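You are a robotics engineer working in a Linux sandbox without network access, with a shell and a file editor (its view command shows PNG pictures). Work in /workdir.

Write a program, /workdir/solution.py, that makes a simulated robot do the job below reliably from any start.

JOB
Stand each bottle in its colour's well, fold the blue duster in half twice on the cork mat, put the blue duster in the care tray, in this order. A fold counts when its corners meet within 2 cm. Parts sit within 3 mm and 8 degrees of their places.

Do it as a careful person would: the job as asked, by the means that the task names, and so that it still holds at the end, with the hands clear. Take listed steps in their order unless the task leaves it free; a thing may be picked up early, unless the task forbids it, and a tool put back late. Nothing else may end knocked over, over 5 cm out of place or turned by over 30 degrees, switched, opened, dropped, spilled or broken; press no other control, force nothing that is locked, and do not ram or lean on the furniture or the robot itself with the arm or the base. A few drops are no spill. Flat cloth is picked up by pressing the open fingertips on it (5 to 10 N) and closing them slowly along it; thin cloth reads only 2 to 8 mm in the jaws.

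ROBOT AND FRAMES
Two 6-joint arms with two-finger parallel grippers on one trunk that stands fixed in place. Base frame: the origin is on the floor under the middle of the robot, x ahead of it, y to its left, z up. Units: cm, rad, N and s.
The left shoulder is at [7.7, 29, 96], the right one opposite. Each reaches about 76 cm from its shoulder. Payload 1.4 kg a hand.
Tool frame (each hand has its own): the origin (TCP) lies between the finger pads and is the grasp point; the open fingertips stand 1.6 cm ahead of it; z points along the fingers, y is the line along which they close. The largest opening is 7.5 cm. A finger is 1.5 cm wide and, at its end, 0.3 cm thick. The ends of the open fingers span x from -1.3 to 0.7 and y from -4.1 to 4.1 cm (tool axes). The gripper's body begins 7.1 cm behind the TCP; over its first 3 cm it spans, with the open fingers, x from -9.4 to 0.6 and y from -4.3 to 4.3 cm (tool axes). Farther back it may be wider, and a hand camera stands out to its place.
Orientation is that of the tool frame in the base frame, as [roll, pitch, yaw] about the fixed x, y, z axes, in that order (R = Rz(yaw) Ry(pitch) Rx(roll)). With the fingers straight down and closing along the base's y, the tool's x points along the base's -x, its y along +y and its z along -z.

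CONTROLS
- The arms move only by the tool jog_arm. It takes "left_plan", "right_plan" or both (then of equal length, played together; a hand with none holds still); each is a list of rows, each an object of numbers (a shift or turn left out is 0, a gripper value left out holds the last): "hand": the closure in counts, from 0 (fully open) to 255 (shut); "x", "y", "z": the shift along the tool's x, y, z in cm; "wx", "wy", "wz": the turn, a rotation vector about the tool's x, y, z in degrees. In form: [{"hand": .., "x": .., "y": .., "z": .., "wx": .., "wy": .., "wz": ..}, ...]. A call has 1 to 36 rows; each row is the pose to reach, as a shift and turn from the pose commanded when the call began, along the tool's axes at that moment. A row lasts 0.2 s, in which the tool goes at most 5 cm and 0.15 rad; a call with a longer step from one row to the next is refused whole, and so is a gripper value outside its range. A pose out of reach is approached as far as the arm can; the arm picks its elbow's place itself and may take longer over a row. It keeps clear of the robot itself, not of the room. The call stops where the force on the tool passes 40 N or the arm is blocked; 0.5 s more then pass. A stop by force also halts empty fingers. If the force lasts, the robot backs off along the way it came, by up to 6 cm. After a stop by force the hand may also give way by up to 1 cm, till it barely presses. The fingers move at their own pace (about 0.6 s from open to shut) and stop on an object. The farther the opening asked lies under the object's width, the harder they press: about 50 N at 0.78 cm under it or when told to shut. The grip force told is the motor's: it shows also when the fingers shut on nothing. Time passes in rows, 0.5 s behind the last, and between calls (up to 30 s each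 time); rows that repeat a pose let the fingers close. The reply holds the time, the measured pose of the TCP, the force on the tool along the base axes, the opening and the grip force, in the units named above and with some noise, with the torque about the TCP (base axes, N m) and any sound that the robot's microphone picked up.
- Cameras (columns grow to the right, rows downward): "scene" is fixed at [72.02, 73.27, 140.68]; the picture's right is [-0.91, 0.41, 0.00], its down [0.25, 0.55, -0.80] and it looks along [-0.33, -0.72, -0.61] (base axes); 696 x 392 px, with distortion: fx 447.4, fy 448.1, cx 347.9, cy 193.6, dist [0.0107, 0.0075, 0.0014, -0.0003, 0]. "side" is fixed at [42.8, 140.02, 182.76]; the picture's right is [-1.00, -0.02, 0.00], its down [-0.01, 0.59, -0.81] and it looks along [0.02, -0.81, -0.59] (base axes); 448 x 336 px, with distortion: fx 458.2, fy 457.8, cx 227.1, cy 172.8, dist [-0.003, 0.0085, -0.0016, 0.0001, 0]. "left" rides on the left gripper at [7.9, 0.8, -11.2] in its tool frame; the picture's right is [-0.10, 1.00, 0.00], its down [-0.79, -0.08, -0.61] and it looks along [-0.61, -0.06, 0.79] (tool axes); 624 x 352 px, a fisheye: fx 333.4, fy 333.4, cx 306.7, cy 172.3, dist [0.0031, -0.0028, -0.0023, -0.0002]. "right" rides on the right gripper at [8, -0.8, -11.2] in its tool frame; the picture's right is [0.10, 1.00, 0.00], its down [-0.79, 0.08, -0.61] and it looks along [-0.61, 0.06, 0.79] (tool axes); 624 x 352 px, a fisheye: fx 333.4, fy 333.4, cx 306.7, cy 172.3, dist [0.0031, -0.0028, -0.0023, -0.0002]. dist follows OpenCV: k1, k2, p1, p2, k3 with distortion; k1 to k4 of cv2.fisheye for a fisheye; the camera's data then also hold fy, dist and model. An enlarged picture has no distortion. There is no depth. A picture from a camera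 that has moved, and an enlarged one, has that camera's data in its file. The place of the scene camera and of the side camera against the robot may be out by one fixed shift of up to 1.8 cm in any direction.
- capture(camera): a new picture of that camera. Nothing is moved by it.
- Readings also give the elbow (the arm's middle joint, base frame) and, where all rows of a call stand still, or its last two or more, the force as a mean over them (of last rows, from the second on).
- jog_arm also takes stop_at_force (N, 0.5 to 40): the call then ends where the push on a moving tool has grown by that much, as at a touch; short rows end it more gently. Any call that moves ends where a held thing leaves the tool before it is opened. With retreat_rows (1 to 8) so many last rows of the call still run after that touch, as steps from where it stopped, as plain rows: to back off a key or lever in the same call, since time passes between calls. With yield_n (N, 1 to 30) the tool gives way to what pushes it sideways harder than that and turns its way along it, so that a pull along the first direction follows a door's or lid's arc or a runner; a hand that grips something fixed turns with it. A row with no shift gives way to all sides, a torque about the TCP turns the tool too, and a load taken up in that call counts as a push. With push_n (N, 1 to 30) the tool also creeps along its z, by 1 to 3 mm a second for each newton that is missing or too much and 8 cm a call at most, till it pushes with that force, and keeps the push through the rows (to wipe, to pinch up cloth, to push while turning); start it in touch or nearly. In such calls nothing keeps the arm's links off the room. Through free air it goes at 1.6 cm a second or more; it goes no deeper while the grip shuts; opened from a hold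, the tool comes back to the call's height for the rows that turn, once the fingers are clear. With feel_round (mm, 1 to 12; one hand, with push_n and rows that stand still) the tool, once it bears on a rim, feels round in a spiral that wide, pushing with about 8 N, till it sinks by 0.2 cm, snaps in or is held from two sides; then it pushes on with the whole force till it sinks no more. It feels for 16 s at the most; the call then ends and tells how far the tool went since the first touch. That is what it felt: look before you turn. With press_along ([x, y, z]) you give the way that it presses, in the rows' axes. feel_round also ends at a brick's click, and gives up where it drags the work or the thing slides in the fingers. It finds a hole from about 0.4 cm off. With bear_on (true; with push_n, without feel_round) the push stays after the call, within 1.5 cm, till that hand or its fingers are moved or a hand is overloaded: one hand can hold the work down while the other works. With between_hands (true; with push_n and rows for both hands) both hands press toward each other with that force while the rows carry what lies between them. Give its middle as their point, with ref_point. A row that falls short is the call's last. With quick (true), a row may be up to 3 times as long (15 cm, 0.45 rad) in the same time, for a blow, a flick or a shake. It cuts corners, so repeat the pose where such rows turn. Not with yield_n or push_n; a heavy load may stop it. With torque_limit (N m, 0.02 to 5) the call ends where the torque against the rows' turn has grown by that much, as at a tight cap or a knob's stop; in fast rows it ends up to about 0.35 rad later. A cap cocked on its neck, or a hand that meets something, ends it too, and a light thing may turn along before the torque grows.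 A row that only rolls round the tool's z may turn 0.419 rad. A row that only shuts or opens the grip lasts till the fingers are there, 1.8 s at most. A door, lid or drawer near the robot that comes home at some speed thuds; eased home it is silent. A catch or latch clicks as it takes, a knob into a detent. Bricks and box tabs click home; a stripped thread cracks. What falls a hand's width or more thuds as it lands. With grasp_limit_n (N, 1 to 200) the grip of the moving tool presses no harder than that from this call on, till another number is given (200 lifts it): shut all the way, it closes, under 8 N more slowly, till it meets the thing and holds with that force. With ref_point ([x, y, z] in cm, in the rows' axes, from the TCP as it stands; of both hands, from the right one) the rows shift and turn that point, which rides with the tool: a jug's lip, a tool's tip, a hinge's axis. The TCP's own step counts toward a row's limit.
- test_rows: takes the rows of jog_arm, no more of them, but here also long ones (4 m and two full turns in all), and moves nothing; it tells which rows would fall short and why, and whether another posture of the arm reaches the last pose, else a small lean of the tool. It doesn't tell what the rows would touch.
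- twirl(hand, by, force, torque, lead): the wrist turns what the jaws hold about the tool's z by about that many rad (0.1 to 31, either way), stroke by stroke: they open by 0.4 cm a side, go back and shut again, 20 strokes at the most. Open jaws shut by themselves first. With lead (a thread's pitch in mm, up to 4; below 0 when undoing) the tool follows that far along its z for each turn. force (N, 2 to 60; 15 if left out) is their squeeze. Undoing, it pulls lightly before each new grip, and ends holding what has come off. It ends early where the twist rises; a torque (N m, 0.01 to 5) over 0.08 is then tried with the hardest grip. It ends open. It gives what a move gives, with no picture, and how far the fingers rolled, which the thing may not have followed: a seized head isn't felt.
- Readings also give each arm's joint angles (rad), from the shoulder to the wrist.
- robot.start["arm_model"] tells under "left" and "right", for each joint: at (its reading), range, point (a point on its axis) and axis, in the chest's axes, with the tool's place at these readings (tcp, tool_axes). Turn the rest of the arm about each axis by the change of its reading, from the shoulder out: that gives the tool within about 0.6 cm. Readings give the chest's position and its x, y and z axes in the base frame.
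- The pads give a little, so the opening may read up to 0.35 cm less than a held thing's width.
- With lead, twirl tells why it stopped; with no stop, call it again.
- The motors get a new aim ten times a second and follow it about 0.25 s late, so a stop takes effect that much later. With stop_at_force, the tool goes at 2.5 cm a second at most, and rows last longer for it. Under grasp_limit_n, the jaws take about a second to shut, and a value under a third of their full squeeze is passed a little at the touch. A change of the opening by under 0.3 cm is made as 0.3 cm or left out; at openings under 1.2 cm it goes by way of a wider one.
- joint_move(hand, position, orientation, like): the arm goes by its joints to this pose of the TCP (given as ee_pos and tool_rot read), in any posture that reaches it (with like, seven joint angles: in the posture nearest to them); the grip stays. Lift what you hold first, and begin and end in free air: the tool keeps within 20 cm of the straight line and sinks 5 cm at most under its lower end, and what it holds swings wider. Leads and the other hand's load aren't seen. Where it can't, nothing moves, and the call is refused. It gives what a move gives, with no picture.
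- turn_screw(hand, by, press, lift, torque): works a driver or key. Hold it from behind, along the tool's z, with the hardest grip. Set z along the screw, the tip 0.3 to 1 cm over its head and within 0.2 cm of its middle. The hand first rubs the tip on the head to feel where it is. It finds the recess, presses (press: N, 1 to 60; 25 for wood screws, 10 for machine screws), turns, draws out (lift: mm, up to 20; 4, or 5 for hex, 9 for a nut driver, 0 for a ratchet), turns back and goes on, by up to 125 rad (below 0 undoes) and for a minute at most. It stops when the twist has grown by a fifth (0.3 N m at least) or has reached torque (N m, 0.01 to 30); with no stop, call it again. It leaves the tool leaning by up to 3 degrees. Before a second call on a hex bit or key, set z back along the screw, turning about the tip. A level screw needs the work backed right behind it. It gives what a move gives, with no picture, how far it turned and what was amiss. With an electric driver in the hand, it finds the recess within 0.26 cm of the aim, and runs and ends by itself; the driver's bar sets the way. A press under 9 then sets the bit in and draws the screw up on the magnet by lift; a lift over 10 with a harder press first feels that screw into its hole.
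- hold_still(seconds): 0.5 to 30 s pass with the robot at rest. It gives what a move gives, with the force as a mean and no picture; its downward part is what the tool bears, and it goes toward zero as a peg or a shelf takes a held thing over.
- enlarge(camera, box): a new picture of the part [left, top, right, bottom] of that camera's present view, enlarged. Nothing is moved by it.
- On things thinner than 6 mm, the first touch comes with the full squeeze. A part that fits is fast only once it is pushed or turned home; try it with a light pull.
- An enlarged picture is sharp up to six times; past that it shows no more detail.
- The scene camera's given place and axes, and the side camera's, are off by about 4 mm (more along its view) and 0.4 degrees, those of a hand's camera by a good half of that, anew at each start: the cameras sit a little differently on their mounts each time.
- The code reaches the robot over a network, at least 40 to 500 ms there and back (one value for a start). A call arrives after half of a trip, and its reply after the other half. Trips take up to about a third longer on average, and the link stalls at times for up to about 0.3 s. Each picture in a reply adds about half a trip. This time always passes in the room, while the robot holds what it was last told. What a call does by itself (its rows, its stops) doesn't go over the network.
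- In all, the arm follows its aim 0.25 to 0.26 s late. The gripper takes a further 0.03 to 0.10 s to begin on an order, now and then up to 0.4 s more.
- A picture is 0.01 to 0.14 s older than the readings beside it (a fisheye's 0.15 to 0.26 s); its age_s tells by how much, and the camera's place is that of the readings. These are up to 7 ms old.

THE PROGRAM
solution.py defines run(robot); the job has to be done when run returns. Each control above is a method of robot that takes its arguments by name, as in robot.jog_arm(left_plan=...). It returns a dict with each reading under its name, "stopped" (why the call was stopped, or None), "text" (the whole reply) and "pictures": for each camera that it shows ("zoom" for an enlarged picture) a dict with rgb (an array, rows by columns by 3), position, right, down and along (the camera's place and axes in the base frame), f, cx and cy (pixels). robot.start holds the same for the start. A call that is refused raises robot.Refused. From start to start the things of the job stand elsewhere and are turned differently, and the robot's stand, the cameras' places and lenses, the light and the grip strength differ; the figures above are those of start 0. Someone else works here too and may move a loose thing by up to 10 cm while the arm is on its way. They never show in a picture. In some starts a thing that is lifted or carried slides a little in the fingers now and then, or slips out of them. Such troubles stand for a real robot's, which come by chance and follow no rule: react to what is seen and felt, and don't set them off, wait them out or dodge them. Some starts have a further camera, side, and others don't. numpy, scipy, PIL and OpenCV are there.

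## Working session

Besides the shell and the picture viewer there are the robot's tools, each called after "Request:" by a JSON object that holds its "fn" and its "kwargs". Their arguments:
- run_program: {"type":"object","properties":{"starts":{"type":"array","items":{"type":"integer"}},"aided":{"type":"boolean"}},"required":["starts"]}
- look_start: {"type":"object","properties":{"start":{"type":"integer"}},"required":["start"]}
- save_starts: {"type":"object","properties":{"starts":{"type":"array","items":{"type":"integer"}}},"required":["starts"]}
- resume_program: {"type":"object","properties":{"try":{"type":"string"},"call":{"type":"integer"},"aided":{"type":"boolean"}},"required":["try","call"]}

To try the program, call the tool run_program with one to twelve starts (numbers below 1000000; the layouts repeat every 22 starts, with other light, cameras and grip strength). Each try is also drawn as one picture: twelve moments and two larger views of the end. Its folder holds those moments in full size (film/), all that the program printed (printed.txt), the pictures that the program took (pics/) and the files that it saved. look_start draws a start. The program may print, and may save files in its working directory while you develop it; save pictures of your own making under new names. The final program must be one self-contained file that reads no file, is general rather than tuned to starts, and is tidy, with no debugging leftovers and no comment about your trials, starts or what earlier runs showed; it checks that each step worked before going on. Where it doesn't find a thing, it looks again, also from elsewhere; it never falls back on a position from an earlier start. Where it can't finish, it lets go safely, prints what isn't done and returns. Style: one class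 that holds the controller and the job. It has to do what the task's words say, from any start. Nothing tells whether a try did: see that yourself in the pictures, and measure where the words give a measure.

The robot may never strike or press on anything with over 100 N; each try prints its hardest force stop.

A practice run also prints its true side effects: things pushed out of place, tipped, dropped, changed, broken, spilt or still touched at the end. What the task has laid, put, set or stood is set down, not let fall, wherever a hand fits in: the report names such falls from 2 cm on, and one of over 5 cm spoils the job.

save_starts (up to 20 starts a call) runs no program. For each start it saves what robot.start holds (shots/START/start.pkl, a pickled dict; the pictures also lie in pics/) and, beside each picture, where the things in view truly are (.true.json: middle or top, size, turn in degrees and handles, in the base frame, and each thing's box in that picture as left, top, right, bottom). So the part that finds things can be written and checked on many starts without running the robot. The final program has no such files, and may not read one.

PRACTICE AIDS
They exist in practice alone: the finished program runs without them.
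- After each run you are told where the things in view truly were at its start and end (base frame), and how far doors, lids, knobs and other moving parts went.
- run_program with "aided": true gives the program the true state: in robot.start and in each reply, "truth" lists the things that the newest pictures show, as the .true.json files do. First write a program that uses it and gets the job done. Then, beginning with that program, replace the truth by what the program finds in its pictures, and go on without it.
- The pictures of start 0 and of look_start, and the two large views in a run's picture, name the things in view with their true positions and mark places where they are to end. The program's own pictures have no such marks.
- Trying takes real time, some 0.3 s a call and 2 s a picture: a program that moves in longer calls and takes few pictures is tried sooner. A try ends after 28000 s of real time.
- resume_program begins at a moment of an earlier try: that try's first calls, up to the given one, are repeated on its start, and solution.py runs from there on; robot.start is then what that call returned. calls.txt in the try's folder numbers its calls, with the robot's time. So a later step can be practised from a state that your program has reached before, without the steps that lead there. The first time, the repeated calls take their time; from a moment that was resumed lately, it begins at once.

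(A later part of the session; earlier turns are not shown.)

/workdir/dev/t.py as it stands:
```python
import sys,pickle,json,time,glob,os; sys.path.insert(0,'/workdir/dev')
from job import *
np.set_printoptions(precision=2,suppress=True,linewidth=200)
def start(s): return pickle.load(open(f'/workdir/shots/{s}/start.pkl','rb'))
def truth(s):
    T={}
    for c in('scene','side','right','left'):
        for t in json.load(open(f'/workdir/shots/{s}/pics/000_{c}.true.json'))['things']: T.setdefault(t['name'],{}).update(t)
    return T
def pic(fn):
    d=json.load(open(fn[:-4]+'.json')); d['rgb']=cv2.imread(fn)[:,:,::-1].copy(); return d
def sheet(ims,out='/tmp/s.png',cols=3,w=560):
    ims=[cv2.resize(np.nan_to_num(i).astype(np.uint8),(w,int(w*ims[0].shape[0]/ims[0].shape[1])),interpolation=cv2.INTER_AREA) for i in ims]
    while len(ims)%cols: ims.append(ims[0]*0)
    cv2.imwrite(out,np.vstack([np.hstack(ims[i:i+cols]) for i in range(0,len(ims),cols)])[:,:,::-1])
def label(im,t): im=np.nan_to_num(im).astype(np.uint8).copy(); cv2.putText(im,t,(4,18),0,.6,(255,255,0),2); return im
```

```bash
cd /workdir; for s in 154 155 156 157 158 159 160 161 162 163 164 175; do echo "== $s"; grep -hE "^(VARIANT|HUNG|BOX|HALVES|PINCH nip|RIMS)|^EXP (survey[12]|tray|laid2|in3)" runs/091_start$s/log.txt | cut -c1-170 | sed -e 's/^EXP \([a-z0-9]*\) .*\] d /EXP \1 d /' ; done
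```

```text
== 154
VARIANT {lean1: 0.85}
BOX 0 None None [ 0.14 -8.46] 3.01 [ 8.84 17.68] 0.76
HUNG span 34.5 left w0.3 corner1 d2.1 right w0.15 corner3 d2.0
BOX 0 left None [ -0.65 -15.89] 41.63 [20.81 24.35] 0.68
HUNG span 20.4 left w0.3 corner1 d2.2 right w0.15 corner0 d0.4
BOX 0 right None [-15.98 -12.18] -20.26 [21.62 24.06] 0.95
HUNG span 25.1 left w0.17 corner3 d1.0 right w0.15 corner0 d0.6
BOX 0 None 0 [-20.41 -19.58] -1.12 [29.27 29.31] 1.01
BOX 0 None 0 [-20.61 -19.67] -1.35 [29.36 29.5 ] 1.00
HALVES left 6.97 7.00 -0.03
HALVES right 7.23 7.63 -0.40
BOX 1 None 1 [ -8.26 -20.03] 26.13 [14.6  29.58] 1.00
EXP survey1 ((1.70, -15.40, 0.10), (3.90, -13.80, 0.10), (-8.10, 13.00, 0.20), (-10.70, 11.50, 0.10)) d [ 2.7  3.  29.2 29.4 29.6 30. ] 3D [ 3. 30.]
HALVES left 5.87 7.37 -1.50
PINCH nip left 0.35 [-10.55  -4.11   1.  ]
PINCH nip left 0.35 [-6.89 -2.39  1.36]
RIMS -2.10 4.80 8.10
PINCH nip left 0.47 [-5.27 -1.75  1.49]
PINCH nip right 0.30 [-15.17  -6.72   1.3 ]
EXP laid2 ((-4.80, -0.20, 1.60), (-1.90, -4.40, 0.10), (-3.50, -1.70, 2.50), (-5.30, -2.80, 0.20)) d [2.  2.1 2.6 3.1 3.8 5.1] 3D [3.  5.3]
BOX 2 None None [ -8.15 -21.05] 33.69 [14.59 15.64] 0.93
EXP survey2 ((-4.90, -0.20, 1.60), (-1.90, -4.40, 0.10), (-3.40, -1.60, 2.40), (-5.40, -2.80, 0.20)) d [2.1 2.3 2.6 3.2 3.8 5.2] 3D [3.  5.4]
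EXP in3 ((-8.50, -31.80, 2.40), (-5.60, -33.60, 1.60), (-6.90, -35.60, 2.40), (-9.90, -34.80, 0.80)) d [2.4 3.1 3.3 3.4 4.1 4.5] 3D [3.5 4.5]
BOX tray [-3.62  0.61] 6.84 [17.25 19.91] 0.94
EXP tray ((-8.40, -31.70, 2.30), (-5.50, -33.60, 1.60), (-6.80, -35.70, 2.50), (-9.80, -34.80, 0.90)) d [2.5 3.1 3.4 3.5 4.3 4.5] 3D [3.5 4.5]
== 155
VARIANT {lean1: 0.55, roll2: 0.70}
BOX 0 None None [-10.01  -8.1 ] -45.00 [11.53 18.54] 0.85
HUNG span 32.5 left w0.32 corner1 d3.7 right w0.17 corner3 d0.9
BOX 0 left None [-18.45  -2.32] -35.77 [25.11 21.06] 0.71
HUNG span 23.0 left w0.32 corner1 d3.9 right w0.17 corner2 d1.1
== 156
VARIANT {lean1: 0.85, width2: 5.50, path3: ((0, 14, 11), (0, 6, 10), (-1.50, 0, 7), (-4, -4, 4.20), (-6.20, -6.20, 2.60))}
BOX 0 None None [ -6.87 -11.94] -1.51 [ 9.42 21.29] 0.85
HUNG span 31.3 left w0.24 corner1 d1.4 right w0.21 corner3 d5.1
BOX 0 left None [ -0.04 -19.24] 42.41 [21.1  24.34] 0.71
HUNG span 21.2 left w0.24 corner1 d1.4 right w0.14 corner2 d0.6
BOX 0 right 0 [-20.23 -12.59] -12.20 [28.39 29.35] 0.97
BOX 0 None 0 [-20.11 -12.56] -11.92 [28.75 29.2 ] 0.97
== 157
VARIANT {lean1: 0.55, width2: 5.50}
BOX 0 None None [  0.93 -18.26] 39.59 [17.01 14.25] 0.79
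HUNG span 33.4 left w0.4 corner1 d0.6 right w0.17 corner3 d0.5
BOX 0 left None [  4.21 -17.38] 40.43 [21.75 26.89] 0.78
HUNG span 21.0 left w0.4 corner1 d0.6 right w0.18 corner2 d1.2
BOX 0 right None [-15.04  -9.67] -16.49 [25.34 28.9 ] 0.94
BOX 0 None None [-15.08  -9.82] -16.83 [25.94 29.03] 0.93
HUNG span 26.5 left w0.1 corner0 d0.3 right w0.22 corner3 d1.1
BOX 0 left None [-12.77 -22.89] 8.58 [25.94 29.18] 0.99
BOX 0 None 0 [-12.69 -22.97] 8.90 [29.39 29.22] 0.99
BOX 0 None 0 [-12.24 -23.51] 10.01 [29.3  29.23] 0.99
HALVES left 6.50 6.37 0.13
HALVES right 6.93 7.23 -0.30
BOX 1 None 1 [ -3.95 -19.72] 26.34 [14.37 29.6 ] 1.01
EXP survey1 ((-4.20, 13.20, 0.70), (-4.40, 12.50, 0.40), (8.30, -13.50, 0.10), (7.90, -12.90, 0.60)) d [ 0.7  0.7 28.2 28.8 28.9 29.5] 3D [ 0.9 29.5]
HALVES left 7.23 6.50 0.73
PINCH nip left 0.34 [-5.98 -4.29  1.15]
PINCH nip left 0.33 [-2.53 -2.59  1.29]
RIMS -1.62 6.00 6.10
PINCH nip left 0.40 [-0.67 -1.7   1.46]
PINCH nip right 0.34 [-10.4   -6.65   1.31]
EXP laid2 ((0.50, -0.20, 0.70), (0.70, -1.30, 0.50), (0.50, -1.90, 0.30), (1.20, -3.10, 0.50)) d [0.6 1.1 1.4 1.7 1.9 3. ] 3D [1.1 3. ]
BOX 2 None 2 [ -5.6  -20.71] 28.52 [14.79 14.79] 1.00
EXP survey2 ((0.60, -0.40, 0.90), (0.70, -1.30, 0.60), (0.50, -1.90, 0.30), (1.20, -3.10, 0.50)) d [0.6 0.9 1.4 1.5 1.9 2.8] 3D [1.  2.8]
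EXP in3 ((-1.10, -38.30, 1.70), (-1.30, -38.20, 1.40), (-1.60, -38.30, 0.80), (-1.40, -38.90, 0.70)) d [0.2 0.3 0.5 0.6 0.7 0.7] 3D [0.6 1.2]
BOX tray [-0.28 -2.68] -7.43 [16.41 16.97] 1.00
EXP tray ((-1.10, -38.20, 1.60), (-1.30, -38.10, 1.40), (-1.60, -38.20, 0.70), (-1.40, -38.90, 0.70)) d [0.2 0.3 0.5 0.7 0.8 0.8] 3D [0.7 1.2]
== 158
VARIANT {lean1: 0.85, roll2: 0.70}
BOX 0 None None [  2.99 -11.37] 19.83 [ 8.43 19.97] 0.91
BOX 0 None None [  2.99 -11.63] 23.53 [ 8.71 20.38] 0.91
HUNG span 0.0 left w0.27 corner1 d3.3
BOX 0 left None [-19.39 -12.59] -36.57 [14.17 19.54] 0.83
HUNG span 31.7 left w0.27 corner1 d3.3 right w0.17 corner3 d4.8
BOX 0 right None [-18.04 -21.79] -5.91 [16.86 29.97] 0.77
HUNG span 22.8 left w0.15 corner2 d0.5 right w0.17 corner3 d5.4
BOX 0 left 0 [-22.41 -21.09] 0.00 [29.2 29.2] 0.96
BOX 0 None 0 [-22.49 -21.1 ] 0.00 [29.2 29.4] 0.99
BOX 0 None 0 [-22.46 -20.58] -0.53 [29.4  29.36] 1.00
HALVES left 7.20 6.80 0.40
HALVES right 7.30 7.60 -0.30
BOX 1 None 1 [ -9.07 -20.08] 25.35 [14.02 29.67] 0.99
EXP survey1 ((0.40, -15.70, 0.10), (-8.80, 11.60, 0.10), (-8.70, 12.90, 0.10), (1.80, -13.60, 1.60)) d [ 1.3  2.5 27.3 28.5 28.8 30. ] 3D [ 2.9 30. ]
HALVES left 6.00 6.87 -0.87
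PINCH nip left 0.31 [-10.96  -4.3    0.9 ]
PINCH nip left 0.27 [-7.47 -2.74  1.27]
RIMS -1.42 6.00 6.40
PINCH nip left 0.26 [-5.66 -1.9   1.44]
BOX 1 None None [-12.58 -17.98] 24.98 [15.06 23.12] 0.96
EXP survey1 ((-2.60, -14.10, 0.10), (-9.80, 9.50, 0.30), (-9.00, 9.40, 0.20), (-1.50, -12.00, 1.70)) d [ 0.8  2.4 22.7 23.  24.4 24.7] 3D [ 2.9 24.7]
HUNG span 31.1 left w0.17 corner2 d0.5 right w0.2 corner3 d11.6
== 159
VARIANT {lean1: 0.55, path3: ((0, 14, 11), (0, 6, 10), (-1.50, 0, 7), (-4, -4, 4.20), (-6.20, -6.20, 2.60))}
BOX 0 None None [  1.92 -12.29] 2.94 [ 8.72 20.07] 0.88
HUNG span 0.0 left w0.18 corner1 d1.8
BOX 0 left None [-17.92 -20.57] 24.57 [23.16 13.95] 0.81
HUNG span 34.6 left w0.18 corner1 d1.8 right w0.22 corner3 d4.3
BOX 0 right None [ -7.99 -29.97] 23.75 [23.47 28.11] 0.75
HUNG span 27.9 left w0.13 corner0 d0.4 right w0.24 corner3 d4.2
BOX 0 None None [-23.22 -20.67] -9.87 [25.54 28.99] 0.92
HUNG span 30.9 left w0.18 corner0 d1.8 right w0.15 corner3 d8.0
BOX 0 left None [-14.46 -24.92] 22.20 [25.05 28.89] 0.86
BOX 0 None None [-14.23 -24.87] 22.89 [24.77 29.14] 0.87
HUNG span 40.3 left w0.22 corner0 d2.5 right w0.15 corner2 d1.1
== 160
VARIANT {lean1: 0.85, width2: 5.50}
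BOX 0 None None [ -8.65 -14.46] 5.44 [ 8.37 19.67] 0.89
HUNG span 28.8 left w0.27 corner1 d2.5 right w0.29 corner3 d5.7
BOX 0 left None [-4.93 -1.49] -45.00 [22.75 22.63] 0.77
HUNG span 20.7 left w0.27 corner1 d2.1 right w0.15 corner0 d0.3
BOX 0 right None [-10.16 -13.2 ] -16.39 [20.39 23.12] 0.90
HUNG span 23.9 left w0.17 corner3 d3.0 right w0.15 corner0 d0.4
== 161
VARIANT {lean1: 0.55, width2: 5.50, roll2: 0.70}
BOX 0 None None [-13.26 -10.35] -24.54 [ 9.58 20.97] 0.82
HUNG span 39.5 left w0.2 corner1 d0.5 right w0.2 corner3 d0.3
BOX 0 left None [-14.24   0.21] -41.19 [28.77 25.98] 0.71
HUNG span 26.2 left w0.2 corner1 d0.3 right w0.12 corner2 d0.7
BOX 0 right None [-14.29 -15.64] -8.60 [24.55 28.8 ] 0.98
BOX 0 None None [-14.49 -15.8 ] -9.34 [25.26 29.04] 0.98
HUNG span 26.1 left w0.15 corner0 d0.3 right w0.28 corner3 d0.8
BOX 0 None 0 [-14.63 -20.1 ] 0.00 [29.2 29.6] 1.00
BOX 0 None 0 [-14.97 -19.91] -0.77 [29.49 29.56] 1.00
HALVES left 6.73 6.97 -0.23
HALVES right 7.37 7.47 -0.10
BOX 1 None 1 [ -3.91 -19.62] 26.82 [14.85 29.33] 1.00
EXP survey1 ((-3.90, 13.20, 0.30), (-3.70, 12.40, 1.10), (8.70, -13.60, 1.20), (7.50, -13.70, 0.10)) d [ 0.8  1.2 28.4 28.8 29.2 29.6] 3D [ 1.6 29.6]
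HALVES left 7.70 7.67 0.03
PINCH nip left 0.30 [-6.05 -4.28  0.92]
PINCH nip left 0.25 [-2.67 -2.45  1.19]
RIMS -0.58 7.70 7.60
PINCH nip left 0.30 [ 0.64 -0.92  1.58]
PINCH nip right 0.00 [-10.05  -7.26   0.3 ]
BOX 1 None None [ -4.87 -17.18] 26.57 [15.29 25.85] 0.97
EXP survey1 ((-3.70, 12.90, 0.30), (-3.90, 12.20, 1.10), (8.00, -10.90, 1.30), (7.80, -11.30, 0.10)) d [ 0.4  0.7 26.  26.3 26.5 26.8] 3D [ 1.3 26.8]
HUNG span 29.8 left w0.23 corner0 d0.7 right w0.25 corner2 d11.0
== 162
VARIANT {lean1: 0.85, path3: ((0, 14, 11), (0, 6, 10), (-1.50, 0, 7), (-4, -4, 4.20), (-6.20, -6.20, 2.60))}
BOX 0 None None [  5.07 -12.11] 40.68 [ 8.46 21.79] 0.86
HUNG span 26.5 left w0.37 corner1 d5.7 right w0.16 corner3 d4.5
BOX 0 left None [  2.62 -16.78] 33.86 [14.4  25.37] 0.81
HUNG span 17.4 left w0.25 corner1 d5.6 right w0.16 corner0 d0.9
BOX 0 right None [-18.64  -9.8 ] -21.58 [24.32 19.11] 0.91
HUNG span 25.5 left w0.16 corner3 d0.4 right w0.16 corner0 d0.6
== 163
VARIANT {lean1: 0.55}
BOX 0 None None [  2.14 -16.3 ] 11.48 [ 7.37 20.89] 0.86
HUNG span 29.2 left w0.32 corner1 d2.3 right w0.16 corner3 d1.4
BOX 0 left None [ -4.45 -16.29] 4.76 [16.54 28.71] 0.74
BOX 0 None None [ -5.16 -14.72] -0.40 [16.71 29.77] 0.74
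HUNG span 37.6 left w0.2 corner1 d3.9 right w0.16 corner3 d2.0
BOX 0 left None [-11.18 -12.03] 5.68 [18.17 35.28] 0.63
BOX 0 None None [-10.88 -13.1 ] 9.40 [17.81 30.77] 0.71
HUNG span 38.0 left w0.24 corner1 d3.9 right w0.16 corner3 d1.5
BOX 0 left None [-13.22 -11.12] 0.00 [16.79 35.78] 0.67
HUNG span 26.0 left w0.24 corner1 d4.0 right w0.16 corner2 d1.1
== 164
VARIANT {lean1: 0.85, width2: 5.50, roll2: 0.70}
BOX 0 None None [  2.98 -14.53] 8.94 [ 8.96 20.13] 0.78
HUNG span 31.1 left w0.33 corner1 d1.6 right w0.22 corner3 d1.1
BOX 0 left None [  8.13 -17.87] 35.84 [20.49 23.14] 0.79
BOX 0 None None [  7.21 -16.49] 34.73 [21.34 23.56] 0.75
HUNG span 34.8 left w0.46 corner1 d3.0 right w0.26 corner3 d2.0
BOX 0 left None [  8.33 -17.16] 40.13 [19.06 23.05] 0.81
HUNG span 21.8 left w0.44 corner1 d2.7 right w0.15 corner0 d1.5
== 175
VARIANT {lean1: 0.55, width2: 5.50, path3: ((0, 14, 11), (0, 6, 10), (-1.50, 0, 7), (-4, -4, 4.20), (-6.20, -6.20, 2.60))}
BOX 0 None None [ -0.13 -17.38] 4.09 [11.3  21.39] 0.89
HUNG span 26.6 left w0.3 corner1 d2.6 right w0.22 corner3 d5.2
BOX 0 left None [-12.17  -4.67] -37.45 [20.91 22.1 ] 0.71
HUNG span 21.4 left w0.3 corner1 d2.8 right w0.17 corner2 d0.5
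BOX 0 right None [-18.58  -6.89] -31.83 [23.53 26.01] 0.84
HUNG span 27.5 left w0.16 corner3 d0.7 right w0.16 corner2 d0.5
```

```bash
cd /workdir; for s in 154 155 156 157 158 159 160 161 162 163 164 175; do echo -n "== $s: "; awk '/^  #[0-9]+ t/{t=substr($2,2)} /^(BOX|plans|raising|STAGE (pinched1|ironed))/{printf "%s@%d ",substr($1,1,1) (($1=="STAGE")?substr($2,1,1):""),t} END{print "end",t}' runs/091_start$s/log.txt; done; tail -3 runs/091_start155/calls.txt; sed -n 1,60p runs/091_start155/log.txt | cut -c1-200
```

```text
== 154: p@8 p@57 p@108 B@168 B@232 B@298 B@344 Si@361 Si@380 B@386 Sp@416 B@438 B@539 B@577 end 577.8
== 155: p@6 p@47 p@77 p@102 p@146 p@184 r@208 r@235 p@269 p@295 B@338 B@391 end 446.4
== 156: p@7 p@54 p@89 p@131 p@175 B@254 B@310 B@358 B@370 Si@388 Si@405 Si@425 end 429.2
== 157: p@7 p@52 p@92 B@147 B@198 B@240 B@251 B@297 B@307 Si@322 Si@338 Si@357 Si@372 B@377 Sp@431 B@448 B@525 B@554 end 554.7
== 158: p@6 p@50 p@93 B@140 B@162 B@192 B@242 B@281 B@291 Si@306 Si@323 Si@340 Si@356 B@362 Sp@403 B@420 B@493 end 540.1
== 159: p@7 p@27 p@64 p@86 p@125 B@194 B@229 B@273 B@319 B@364 B@373 end 415.5
== 160: p@7 r@36 r@56 p@90 p@128 p@170 p@194 B@250 B@301 B@382 end 421.9
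== 161: p@7 p@37 p@74 p@123 B@171 B@222 B@260 B@270 B@323 Si@338 Si@355 Si@371 B@377 Sp@404 B@424 B@502 end 549.3
== 162: p@7 p@49 r@69 r@93 r@124 p@166 p@203 p@233 B@278 B@330 B@390 end 428.2
== 163: p@6 p@45 p@83 B@127 B@177 B@221 B@268 B@318 B@364 end 404.5
== 164: p@8 p@56 p@110 B@169 B@228 B@287 B@342 end 402.4
== 175: p@7 p@32 p@96 p@141 p@167 p@204 B@287 B@340 B@379 end 419.4
281 443.0 s jog_arm
282 444.5 s jog_arm
283 446.4 s jog_arm
VARIANT {lean1: 0.55, roll2: 0.70}
  #1 t2.8 jog_arm n=6  l [35.79, 15.47, 91.37] F[0.3, 0.2, 0.5] w7.5 | r [36.49, -11.78, 94.89] F[-1.5, -0.5, 0.1] w7.5
  #2 capture left
  #3 capture right
  #4 t6.5 jog_arm n=8  l [28.55, 30.96, 97.28] F[1.1, 0.4, 0.1] w7.5 | r [26.69, -24.05, 96.29] F[1.9, -0.2, 0.0] w7.5
  #5 capture left
  #6 capture right
  #7 capture scene
  #8 capture side
plans {red: (1.36, 0.35), yellow: (1.18, 0.45), green: (1.50, 0.45)}
  #9 t12.7 jog_arm n=7  r [33.61, -10.09, 87.97] F[-0.1, -1.1, -0.8] w6.01
  #10 capture right
  #11 t15.7 jog_arm n=6  r [35.85, -7.77, 79.28] F[-0.4, -0.7, 0.5] w6.01
  #12 t16.7 jog_arm n=2  r [36.24, -7.69, 79.61] F[-0.1, -0.5, -0.3] w6.01
  #13 t18.3 jog_arm n=1 {'grasp_limit_n': 40} r [36.27, -7.71, 79.62] F[0.0, 1.1, -1.3] w3.49
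  #14 t20.0 jog_arm n=5  r [37.4, -9.05, 84.08] F[0.6, -0.8, -1.7] w3.49
  #15 capture right
held [2.57 0.3  4.89] [-0.01 -0.    1.  ] (0.78) -0.29
  #16 t22.2 jog_arm n=4  r [40.88, -11.62, 83.82] F[-0.5, -0.4, -0.9] w3.49
  #17 capture right
held [2.5  0.33 4.89] [-0.02 -0.01  1.  ] (0.65, 0.34, 0.21, 0.20) -0.31
  #18 t24.7 jog_arm n=4  r [43.73, -14.22, 83.53] F[-0.6, -0.5, -0.9] w3.49
  #19 capture right
held [2.58 0.28 4.9 ] [-0.01 -0.    1.  ] (0.69, 0.51, 0.35, 0.26) -0.27
  #20 t27.3 jog_arm n=4  r [46.76, -16.65, 83.84] F[1.8, -0.1, -0.7] w3.49
  #21 capture right
held [2.61 0.28 4.86] [-0.02 -0.01  1.  ] (0.78) -0.30
  #22 capture scene
  #23 capture side
  #24 t31.1 jog_arm n=5  r [50.7, -16.85, 83.96] F[-1.3, -0.9, -1.0] w3.49
  #25 capture right
held [2.6  0.23 4.85] [-0.02 -0.    1.  ] (0.70, 0.52, 0.41, 0.17) -0.30
  #26 t33.8 jog_arm n=4  r [54.54, -17.18, 83.96] F[-0.7, -0.9, -1.1] w3.49
  #27 capture right
held [2.64 0.25 4.82] [-0.01 -0.    1.  ] (0.66, 0.50, 0.45, 0.26) -0.32
  #28 t36.5 jog_arm n=4  r [58.56, -17.26, 84.04] F[-2.5, -0.5, -1.5] w3.49
  #29 capture right
held [2.65 0.28 4.78] [-0.02 -0.01  1.  ] (0.76) -0.35
ring [ 59.03 -16.7   77.04] [ 0.2   0.13 -0.02] 0.60
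  #30 t38.8 jog_arm n=2  r [59.06, -17.44, 83.93] F[-1.0, 0.8, -1.0] w3.49
step 1.40 [ 0.03 -0.01  1.45]
  #31 t40.2 jog_arm n=4  r [59.07, -17.43, 83.47] F[-1.0, 0.3, -1.2] w3.49
step 0.70 [0.04 0.02 0.99]
  #32 t41.3 jog_arm n=2  r [58.95, -17.53, 82.85] F[-2.0, 0.0, -1.0] w3.49
step 0.59 [-0.1  -0.09  0.37]
  #33 t42.7 jog_arm n=4  r [58.99, -17.42, 81.4] F[-0.9, -1.2, -0.2] w3.49
step -1.00 [-0.13 -0.01 -1.06]
  #34 t44.5 jog_arm n=5  r [59.08, -17.33, 80.23] F[-0.8, 0.3, 1.4] w3.49
step -2.50 [-0.04  0.09 -2.23]
  #35 t45.5 jog_arm n=1  r [59.27, -17.29, 80.27] F[-2.6, -1.1, 0.4] w5.48
  #36 t47.1 jog_arm n=5  r [55.87, -18.2, 87.5] F[1.5, 0.6, -0.2] w5.48
  #37 capture right
seated [ 0.05 -0.07  0.13] [-0. -0.  1.] 0.84
  #38 capture scene
  #39 capture side
plans {red: (1.42, 0.25), yellow: (1.22, 0.65)}
  #40 t52.1 jog_arm n=6  r [54.0, -9.52, 88.69] F[-3.6, -2.1, -0.4] w5.98
  #41 capture right
  #42 t55.4 jog_arm n=6  r [55.82, -8.23, 79.65] F[-2.2, -1.7, -0.2] w5.98
  #43 t57.0 jog_arm n=1 {'grasp_limit_n': 40} r [55.73, -8.2, 79.47] F[-1.2, -0.6, 0.0] w3.46
```

```bash
cd /workdir; for s in 155 160 162; do echo "== $s"; awk '/^BOX/{exit} /^(plans|raising|fallen|seated|ring)|STOP|SND|grasp_limit/{print} /^held/{print "      ",$0}' runs/091_start$s/log.txt | cut -c1-190 | grep -v "^       held.* -0\.[0-9]*$" | head -70; done
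```

```text
== 155
plans {red: (1.36, 0.35), yellow: (1.18, 0.45), green: (1.50, 0.45)}
  #13 t18.3 jog_arm n=1 {'grasp_limit_n': 40} r [36.27, -7.71, 79.62] F[0.0, 1.1, -1.3] w3.49
ring [ 59.03 -16.7   77.04] [ 0.2   0.13 -0.02] 0.60
seated [ 0.05 -0.07  0.13] [-0. -0.  1.] 0.84
plans {red: (1.42, 0.25), yellow: (1.22, 0.65)}
  #43 t57.0 jog_arm n=1 {'grasp_limit_n': 40} r [55.73, -8.2, 79.47] F[-1.2, -0.6, 0.0] w3.46
       held [2.08 0.33 8.91] [-0.04 -0.03  1.  ] (0.48, 0.50, 0.88) 3.36
fallen? [0.92 0.71 0.85] [0.59 0.63 0.42] [ 47.98 -31.33  74.36] [ 51.65 -27.99  76.44] [-0.62 -0.79  0.  ]
plans {red: (1.50, 0.45), yellow: (1.14, 0.35)}
fallen? [1.] [0.84] [ 48.28 -31.33  74.36] [ 55.8  -27.68  76.44] [ 0.83 -0.55  0.  ]
  #65 t92.4 jog_arm n=1 {'grasp_limit_n': 40} r [47.62, -32.25, 80.49] F[0.5, 0.5, 2.0] w3.46
       held [4.09 0.07 6.32] [0.1 0.  1. ] (0.55, 0.58, 0.33, 0.30) 1.72
fallen? [0.9  0.63 0.86] [0.59 0.65 0.47] [ 46.48 -31.33  74.36] [ 49.23 -27.87  76.44] [-0.49 -0.87  0.  ]
plans {red: (1.50, 0.45), yellow: (1.14, 0.35)}
fallen? [0.89] [0.81] [ 47.08 -31.33  74.36] [ 52.18 -34.1   76.44] [0.9  0.43 0.  ]
  #80 t116.1 jog_arm n=1 {'grasp_limit_n': 40} r [46.13, -32.23, 80.53] F[-0.4, 0.1, 0.9] w3.46
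       held [3.96 0.15 6.58] [0.1  0.   0.99] (0.50, 0.56, 0.42, 0.20) 1.88
ring [ 58.74 -31.61  77.27] [-0.04  0.27  0.21] 0.36
       held [3.96 0.15 6.58] [0.17 0.01 0.99] (0.53, 0.33, 0.24, 0.24) 1.88
       held [4.22 0.19 6.91] [ 0.2  -0.    0.98] (0.58, 0.45, 0.22, 0.19) 2.24
       held [4.22 0.19 6.91] [0.17 0.01 0.98] (0.47, 0.26, 0.26, 0.14) 2.24
fallen? [0.94 0.78 0.9 ] [0.57 0.67 0.35] [ 47.08 -31.63  74.36] [ 50.75 -28.59  76.44] [-0.62 -0.79  0.  ]
plans {red: (1.50, 0.45), yellow: (1.14, 0.35)}
fallen? [1.] [0.85] [ 47.38 -31.63  74.36] [ 55.06 -27.98  76.44] [ 0.74 -0.67  0.  ]
  #112 t161.8 jog_arm n=1 {'grasp_limit_n': 40} r [46.89, -32.41, 80.52] F[0.4, -0.9, 0.4] w3.46
ring [ 58.84 -31.53  77.18] [0.11 0.35 0.12] 0.61
seated [0.18 0.   0.09] [-0.01 -0.    1.  ] 0.84
plans {yellow: (1.00, 0.45)}
  #138 t195.7 jog_arm n=1 {'grasp_limit_n': 40} r [50.42, -4.94, 79.99] F[0.4, -1.1, 0.7] w3.44
  #143 t203.4 jog_arm n=8  r [48.01, -19.44, 84.68] F[0.6, 0.5, 0.2] w0.42 STOP stopped in row 5 (right hand): the held thing left the tool; the commanded pose is now the measured one
fallen? [0.34 0.52 0.42] [0.85 0.74 0.88] [ 48.28 -21.13  74.36] [ 48.59 -15.84  76.44] [-0.06 -1.    0.  ]
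raising 0.96 [ 48.23 -23.01  77.14] [0.04 0.7  1.52] 3.56 [ 44.11 -24.69  82.11] [ 0.43  0.76 -2.09]
fallen? [0.35] [0.95] [ 46.78 -26.83  74.36] [ 48.55 -15.24  76.44] [-0.05 -1.    0.  ]
  #158 t226.5 jog_arm n=1 {'grasp_limit_n': 40} r [47.73, -24.45, 77.23] F[-0.7, -0.9, 0.4] w3.49
  #159 t228.7 jog_arm n=6  r [47.61, -24.18, 87.92] F[1.0, -1.2, 0.0] w0.0 STOP stopped in row 5 (right hand): the held thing left the tool; the commanded pose is now the measured one
fallen? [0.44 0.58 0.34] [0.85 0.74 0.98] [ 48.28 -21.13  74.36] [ 48.59 -15.84  76.44] [-0.06 -1.    0.  ]
raising 0.96 [ 48.17 -23.17  77.17] [0.01 0.7  1.55] 3.56 [ 44.1  -24.62  82.11] [ 0.43  0.76 -2.09]
fallen? [0.23] [0.91] [ 49.18 -25.93  74.36] [ 48.06 -15.23  76.44] [-0.02 -1.    0.  ]
  #171 t250.1 jog_arm n=1 {'grasp_limit_n': 40} r [47.66, -24.58, 77.08] F[0.5, 0.2, 1.1] w3.49
  #177 t265.3 jog_arm n=5  r [41.0, -30.6, 86.46] F[-0.1, 0.7, -0.9] w5.08 STOP stopped in row 5 (right hand): the arm was blocked; the commanded pose is now the measured one LEANT the right
fallen? [0.83 0.75 0.9 ] [0.59 0.58 0.31] [ 45.28 -23.83  74.36] [ 47.73 -19.77  76.44] [-0.49 -0.87  0.  ]
plans {yellow: (1.00, 0.45)}
fallen? [1.] [0.85] [ 45.58 -23.83  74.36] [ 53.86 -17.48  76.44] [ 0.74 -0.67  0.  ]
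  #185 t281.6 jog_arm n=1 {'grasp_limit_n': 40} r [44.77, -24.21, 80.47] F[0.1, -0.3, 0.2] w3.51
  #190 t289.8 jog_arm n=5  r [50.6, -24.34, 84.65] F[1.6, 0.2, 0.7] w0.0 STOP stopped in row 5 (right hand): the held thing left the tool; the commanded pose is now the measured one
fallen? [0.91 0.85 0.86] [0.61 0.55 0.34] [ 50.98 -26.83  74.36] [ 53.73 -22.77  76.44] [-0.49 -0.87  0.  ]
plans {yellow: (1.00, 0.45)}
fallen? [1.] [0.83] [ 51.58 -26.53  74.36] [ 58.62 -24.37  75.84] [ 0.99 -0.13  0.  ]
  #200 t307.9 jog_arm n=1 {'grasp_limit_n': 40} r [50.81, -27.31, 80.63] F[0.4, -0.3, 1.8] w3.51
ring [ 58.92 -24.2   77.13] [ 0.14 -0.22  0.06] 0.62
seated [ 0.08 -0.01  0.28] [-0.01 -0.02  1.  ] 0.80
== 160
plans {red: (1.46, 0.55), yellow: (1.50, 0.45), green: (1.50, 0.45)}
  #13 t22.0 jog_arm n=1 {'grasp_limit_n': 40} r [31.48, -11.43, 79.59] F[-0.7, 0.4, 1.1] w3.49
  #18 t30.7 jog_arm n=13  r [42.16, -36.49, 83.77] F[0.5, -0.6, 1.0] w1.09 STOP stopped in row 13 (right hand): the held thing left the tool; the commanded pose is now the measured one
fallen? [0.45 0.22 0.35] [0.85 0.03 1.  ] [ 52.97 -36.09  73.98] [ 40.21 -32.    76.06] [-0.99 -0.16  0.  ]
raising 0.66 [ 30.18 -33.83  76.82] [0.35 0.35 0.11] 2.08 [ 39.04 -30.44  84.4 ] [ 0.53  1.04 -2.04]
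fallen? [0.47] [0.85] [ 35.87 -32.79  73.98] [ 40.2  -31.93  76.06] [-0.99 -0.17  0.  ]
  #31 t51.8 jog_arm n=1 {'grasp_limit_n': 40} r [28.67, -35.42, 79.76] F[0.2, -0.7, 0.4] w0.0
fallen? [0.45 0.22 0.35] [0.85 0.04 0.95] [ 52.97 -36.09  73.98] [ 40.21 -32.    76.06] [-0.99 -0.16  0.  ]
raising 0.39 [ 32.97 -33.18  76.86] [0.39 0.07 0.17] 3.56 [ 37.21 -24.54  81.55] [ 0.2   1.15 -1.74]
fallen? [0.47] [0.86] [ 35.87 -32.79  73.98] [ 40.08 -31.43  76.06] [-0.96 -0.27  0.  ]
  #43 t72.3 jog_arm n=1 {'grasp_limit_n': 40} r [32.66, -33.56, 77.23] F[0.1, -0.3, 0.1] w3.49
fallen? [0.93 0.2  0.92] [0.63 0.56 0.33] [ 38.27 -23.49  73.98] [ 58.06 -39.32  76.06] [-0.96  0.29  0.  ]
plans {red: (1.50, 0.45), yellow: (1.50, 0.45), green: (1.46, 0.35)}
fallen? [1.] [0.83] [ 38.87 -23.19  73.98] [ 45.03 -21.23  76.06] [0.99 0.15 0.  ]
  #57 t104.4 jog_arm n=1 {'grasp_limit_n': 40} r [38.16, -23.3, 80.03] F[-0.9, 0.5, 0.1] w3.46
ring [ 53.85 -37.29  76.85] [ 0.13 -0.06  0.17] 0.61
seated [ 0.04 -0.07  0.15] [-0.01  0.01  1.  ] 0.83
plans {yellow: (1.18, 0.45), green: (1.50, 0.45)}
  #81 t140.7 jog_arm n=1 {'grasp_limit_n': 40} r [38.05, -13.48, 79.68] F[-0.5, -0.2, 0.7] w3.49
ring [ 53.97 -22.41  76.7 ] [0.1  0.12 0.03] 0.62
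seated [0.02 0.03 0.13] [-0. -0.  1.] 0.85
plans {yellow: (1.00, 0.45)}
  #110 t182.0 jog_arm n=1 {'grasp_limit_n': 40} r [57.26, -13.01, 79.56] F[0.0, -0.2, 1.1] w3.46
       held [3.15 0.33 9.08] [-0.08 -0.04  1.  ] (0.50, 0.43, 0.93) 3.81
fallen? [0.98 0.96 0.19] [0.35 0.8  0.12] [ 54.47 -14.49  73.98] [ 52.28 -10.46  75.46] [ 0.38 -0.93  0.  ]
plans {yellow: (1.00, 0.45)}
fallen? [0.88] [0.83] [ 54.17 -14.49  73.98] [ 59.94 -11.01  75.76] [0.83 0.56 0.  ]
  #124 t208.3 jog_arm n=1 {'grasp_limit_n': 40} r [54.08, -14.35, 79.81] F[0.0, -0.1, 0.6] w3.49
       held [2.6  0.08 5.41] [-0.02 -0.04  1.  ] (0.90) 0.20
ring [ 53.73 -29.76  76.76] [0.01 0.33 0.08] 0.60
seated [ 0.01 -0.03  0.24] [-0.01 -0.02  1.  ] 0.79
== 162
plans {red: (1.50, 0.45), yellow: (1.50, 0.45), green: (1.50, 0.45)}
  #12 t19.8 jog_arm n=1 {'grasp_limit_n': 40} r [30.09, -10.52, 80.21] F[-0.2, 0.7, 0.2] w3.45
ring [ 59.8  -37.1   77.09] [0.13 0.34 0.23] 0.60
seated [0.1  0.03 0.2 ] [-0.  0.  1.] 0.83
plans {yellow: (1.22, 0.25), green: (1.50, 0.45)}
  #40 t61.3 jog_arm n=1 {'grasp_limit_n': 40} r [38.14, -12.0, 80.31] F[0.7, 0.5, 0.6] w3.45
  #41 t63.4 jog_arm n=5  r [39.44, -13.49, 84.84] F[-1.6, -1.3, 0.3] w1.5 STOP stopped in row 5 (right hand): the held thing left the tool; the commanded pose is now the measured one
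fallen? [0.29 0.53 0.04] [0.91 0.63 0.7 ] [ 32.72 -12.19  74.16] [ 37.2  -13.28  75.64] [-0.9  -0.44  0.  ]
raising 0.01 [ 28.24 -16.91  76.46] [-0.38 -0.11  0.29] 2.08 [ 45.06 -25.68  76.88] [-0.    0.4  -1.56]
fallen? [0.75] [1.] [ 31.82 -15.79  74.16] [ 37.63 -14.56  75.64] [-0.98 -0.19  0.  ]
  #56 t88.2 jog_arm n=1 {'grasp_limit_n': 40} r [26.34, -16.56, 77.07] F[0.2, 0.1, 16.7] w3.13
  #57 t89.1 jog_arm n=1  r [26.67, -16.41, 76.66] F[-0.2, 0.0, -0.2] w4.05 STOP stopped in row 1 (right hand): the force on the tool passed its limit at 40 N (the readings are from after the
fallen? [0.31 0.45 0.04] [0.9  0.61 0.7 ] [ 31.82 -12.49  74.16] [ 36.3  -13.28  75.64] [-0.9  -0.44  0.  ]
raising 0.16 [ 29.75 -16.2   76.53] [0.   0.   0.29] 3.56 [ 45.09 -28.24  76.94] [ 0.    0.   -1.56]
fallen? [0.53] [1.] [ 30.92 -15.79  74.16] [ 36.61 -14.08  75.64] [-0.96 -0.28  0.  ]
  #67 t107.8 jog_arm n=1 {'grasp_limit_n': 40} r [28.74, -15.68, 76.92] F[-0.4, 0.4, -0.5] w3.47
fallen? [0.35 0.36 0.47] [0.88 0.57 1.  ] [ 45.02 -30.79  74.16] [ 44.96 -34.88  76.24] [0.07 1.   0.  ]
raising 0.96 [ 45.28 -27.62  77.01] [-0.   -0.4   1.57] 3.56 [ 44.51 -30.    81.73] [1.09 0.41 0.36]
fallen? [0.7] [1.] [ 45.02 -31.39  74.16] [ 44.51 -34.56  76.24] [0.1  0.99 0.  ]
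  #92 t149.8 jog_arm n=1 {'grasp_limit_n': 40} r [44.01, -26.98, 77.42] F[0.8, -0.2, 0.3] w3.47
  #95 t158.7 jog_arm n=6  r [43.77, -30.36, 85.64] F[0.5, -1.1, -0.5] w2.14 STOP stopped in row 6 (right hand): the held thing left the tool; the commanded pose is now the measured one
fallen? [0.99 0.7  0.89] [0.76 0.39 0.34] [ 47.42 -29.89  74.16] [ 51.52 -29.13  76.24] [-0.82 -0.57  0.  ]
plans {yellow: (1.18, 0.45), green: (1.50, 0.45)}
fallen? [1.] [0.83] [ 47.72 -29.89  74.16] [ 53.22 -29.29  76.24] [1. 0. 0.]
  #107 t180.8 jog_arm n=1 {'grasp_limit_n': 40} r [46.22, -29.81, 80.85] F[-1.0, -0.3, 0.3] w3.47
ring [ 59.87 -22.12  76.8 ] [ 0.2   0.17 -0.05] 0.62
seated [-0.01  0.02  0.11] [-0.  0.  1.] 0.84
plans {yellow: (1.00, 0.45)}
  #130 t214.7 jog_arm n=1 {'grasp_limit_n': 40} r [50.8, -12.1, 80.41] F[0.2, -0.2, 1.8] w3.45
       held [2.71 0.18 5.19] [0.01 0.01 1.  ] (0.81) 0.06
       held [4.44 0.15 8.65] [-0.01 -0.01  1.  ] (0.50, 0.50, 0.87) 3.91
  #137 t226.2 jog_arm n=2  r [46.91, -29.6, 85.63] F[-1.3, 0.6, -0.2] w2.12 STOP stopped in row 2 (right hand): the held thing left the tool; the commanded pose is now the measured one
fallen? [0.99 0.57 0.76] [0.7  0.54 0.28] [ 48.02 -29.29  74.16] [ 52.25 -27.65  76.24] [-0.73 -0.69  0.  ]
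plans {yellow: (1.00, 0.45)}
fallen? [0.83] [0.79] [ 48.62 -28.99  74.16] [ 54.72 -28.09  76.24] [1. 0. 0.]
  #149 t247.4 jog_arm n=1 {'grasp_limit_n': 40} r [47.07, -28.9, 80.75] F[-0.1, 0.4, 0.5] w3.5
ring [ 59.84 -29.69  77.04] [-0.02  0.05  0.18] 0.63
seated [-0.04  0.19  0.22] [-0.02  0.01  1.  ] 0.78
```

```bash
cd /workdir/dev; cat ex.py; A=.6 python3 ex.py "091_start154 091_start157 091_start158 091_start161" 4 "ridge hung1 survey1" | cut -c1-220
```

```text
from t import *
import re
from callpics import fit
ims=[]
for r in sys.argv[1].split(','):
    d=glob.glob(f'/workdir/runs/{r}*')[0]; print('==',d[-11:]); L=open(d+'/log.txt').read().split('\n')
    fs=[f for f in sorted(glob.glob(d+'/pics/*.png'),key=lambda f:int(os.path.basename(f).split('_')[0])) if not os.path.basename(f).startswith('000')]
    pics=[i for i,l in enumerate(L) if re.match(r'  #\d+ (enlarge|capture)',l)]; fs=fs[-len(pics):]
    for i,l in enumerate(L):
        if re.match(r'VARIANT|GRIP|HUNG|EXP|PINCH|pressed|stances|Trace|\w*Error',l): print(l.strip()[:170])
        elif 'STOP' in l or 'SHORT' in l: print(l.split()[0],l[max(l.find('STOP'),l.find('SHORT')):][:110].strip())
        if l.startswith('STAGE') and (len(sys.argv)<4 or l.split()[1] in sys.argv[3].split(',')): ims.append((d.split('/')[-1][:3]+' '+l.split()[1],fs[pics.index(max(p for p in pics if p<i))]))
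cols=int(sys.argv[2]); w=1400//cols; asp=float(os.environ.get("A",.62))
sheet([label(fit(np.clip(pic(f)['rgb']*1.3,0,255).astype(np.uint8),w,int(w*asp)),t) for t,f in ims],cols=cols,w=w)Traceback (most recent call last):
  File "/workdir/dev/ex.py", line 6, in <module>
    d=glob.glob(f'/workdir/runs/{r}*')[0]; print('==',d[-11:]); L=open(d+'/log.txt').read().split('\n')
      ~~~~~~~~~~~~~~~~~~~~~~~~~~~~~~~~^^^
IndexError: list index out of range
```

```bash
cd /workdir/dev; A=.62 python3 ex.py 091_start154,091_start157,091_start158,091_start161 4 hung1,survey1,walked2,pinched2 | grep -E "^(==|EXP (ridge|hung1|pinched1|survey1))" | cut -c1-220
```

```text
== 91_start154
EXP ridge ((-18.90, -19.60, 0.90), (6.70, -19.90, 0.10), (7.40, 9.60, 0.20), (-18.20, 9.80, 0.40)) d [25.6 25.6 29.4 29.5 38.8 39.3] 3D [25.6 39.3]
EXP pinched1 ((-18.90, -19.60, 0.90), (6.70, -19.90, 0.10), (7.40, 9.60, 0.20), (-18.20, 9.80, 0.40)) d [25.6 25.6 29.4 29.5 38.8 39.3] 3D [25.6 39.3]
EXP hung1 ((3.00, -13.80, 4.60), (6.80, -12.40, 5.60), (-5.40, 14.20, 4.20), (-8.40, 12.60, 4.10)) d [ 3.4  4.  28.8 29.2 29.3 29.3] 3D [ 4.2 29.3]
EXP survey1 ((1.70, -15.40, 0.10), (3.90, -13.80, 0.10), (-8.10, 13.00, 0.20), (-10.70, 11.50, 0.10)) d [ 2.7  3.  29.2 29.4 29.6 30. ] 3D [ 3. 30.]
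EXP ridge ((-0.90, -15.60, 0.10), (1.50, -14.00, 0.10), (-10.10, 10.80, 0.20), (-12.30, 9.10, 0.10)) d [ 2.8  2.9 26.9 27.2 27.4 28. ] 3D [ 2.9 28. ]
== 91_start157
EXP ridge ((8.70, 10.90, 0.30), (-14.70, 5.90, 0.10), (-10.50, -22.80, 0.00), (14.40, -17.30, 0.30)) d [23.9 25.5 28.8 29.  37.2 38.8] 3D [25.5 38.8]
EXP pinched1 ((8.70, 10.90, 0.30), (-14.70, 5.90, 0.10), (-10.50, -22.80, 0.00), (14.40, -17.30, 0.30)) d [23.9 25.5 28.8 29.  37.2 38.8] 3D [25.5 38.8]
EXP hung1 ((-1.10, 13.70, 4.20), (-3.00, 12.40, 4.20), (9.80, -13.60, 4.80), (10.40, -12.40, 5.70)) d [ 1.3  2.3 28.2 28.5 29.  29.4] 3D [ 2.3 29.4]
EXP survey1 ((-4.20, 13.20, 0.70), (-4.40, 12.50, 0.40), (8.30, -13.50, 0.10), (7.90, -12.90, 0.60)) d [ 0.7  0.7 28.2 28.8 28.9 29.5] 3D [ 0.9 29.5]
EXP ridge ((-5.60, 11.50, 0.80), (-5.70, 11.10, 0.50), (5.30, -14.20, 0.10), (4.80, -13.70, 0.60)) d [ 0.4  0.7 26.9 27.3 27.6 27.9] 3D [ 0.9 27.9]
== 91_start158
EXP ridge ((-20.90, -20.40, 0.10), (-20.10, 9.10, 0.10), (5.30, 9.10, 0.10), (3.50, -19.50, 1.60)) d [24.4 25.4 28.7 29.5 37.1 39.5] 3D [25.4 39.5]
EXP pinched1 ((-20.90, -20.40, 0.10), (-20.10, 9.10, 0.10), (5.30, 9.10, 0.10), (3.50, -19.50, 1.60)) d [24.4 25.4 28.7 29.5 37.1 39.5] 3D [25.4 39.5]
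EXP hung1 ((3.10, -14.50, 5.40), (-8.30, 12.50, 4.00), (-8.30, 12.70, 3.80), (5.60, -11.20, 7.50)) d [ 0.2  4.1 27.5 27.6 29.3 29.5] 3D [ 4.6 29.5]
EXP survey1 ((0.40, -15.70, 0.10), (-8.80, 11.60, 0.10), (-8.70, 12.90, 0.10), (1.80, -13.60, 1.60)) d [ 1.3  2.5 27.3 28.5 28.8 30. ] 3D [ 2.9 30. ]
EXP ridge ((-2.60, -15.90, 0.10), (-10.50, 10.20, 0.10), (-10.90, 10.90, 0.10), (-1.50, -14.30, 1.80)) d [ 0.8  1.9 26.1 26.9 27.3 28.1] 3D [ 2.6 28.1]
EXP survey1 ((-2.60, -14.10, 0.10), (-9.80, 9.50, 0.30), (-9.00, 9.40, 0.20), (-1.50, -12.00, 1.70)) d [ 0.8  2.4 22.7 23.  24.4 24.7] 3D [ 2.9 24.7]
== 91_start161
EXP ridge ((-12.70, 10.10, 0.10), (12.30, 8.50, 1.10), (12.40, -20.30, 0.50), (-13.40, -19.20, 0.70)) d [25.1 25.8 28.8 29.3 37.8 39.4] 3D [25.8 39.4]
EXP pinched1 ((-12.70, 10.10, 0.10), (12.30, 8.50, 1.10), (12.40, -20.30, 0.50), (-13.40, -19.20, 0.70)) d [25.1 25.8 28.8 29.3 37.8 39.4] 3D [25.8 39.4]
EXP hung1 ((-2.50, 13.30, 3.80), (-0.90, 13.20, 4.40), (11.60, -13.00, 4.90), (10.10, -12.90, 4.50)) d [ 1.5  1.6 28.3 29.  29.1 29.8] 3D [ 1.7 29.9]
EXP survey1 ((-3.90, 13.20, 0.30), (-3.70, 12.40, 1.10), (8.70, -13.60, 1.20), (7.50, -13.70, 0.10)) d [ 0.8  1.2 28.4 28.8 29.2 29.6] 3D [ 1.6 29.6]
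EXP ridge ((-4.80, 12.50, 0.30), (-4.70, 11.60, 1.10), (7.20, -13.80, 1.20), (7.00, -13.60, 0.10)) d [ 0.3  0.9 27.8 28.  28.6 28.9] 3D [ 1.2 28.9]
EXP survey1 ((-3.70, 12.90, 0.30), (-3.90, 12.20, 1.10), (8.00, -10.90, 1.30), (7.80, -11.30, 0.10)) d [ 0.4  0.7 26.  26.3 26.5 26.8] 3D [ 1.3 26.8]
```

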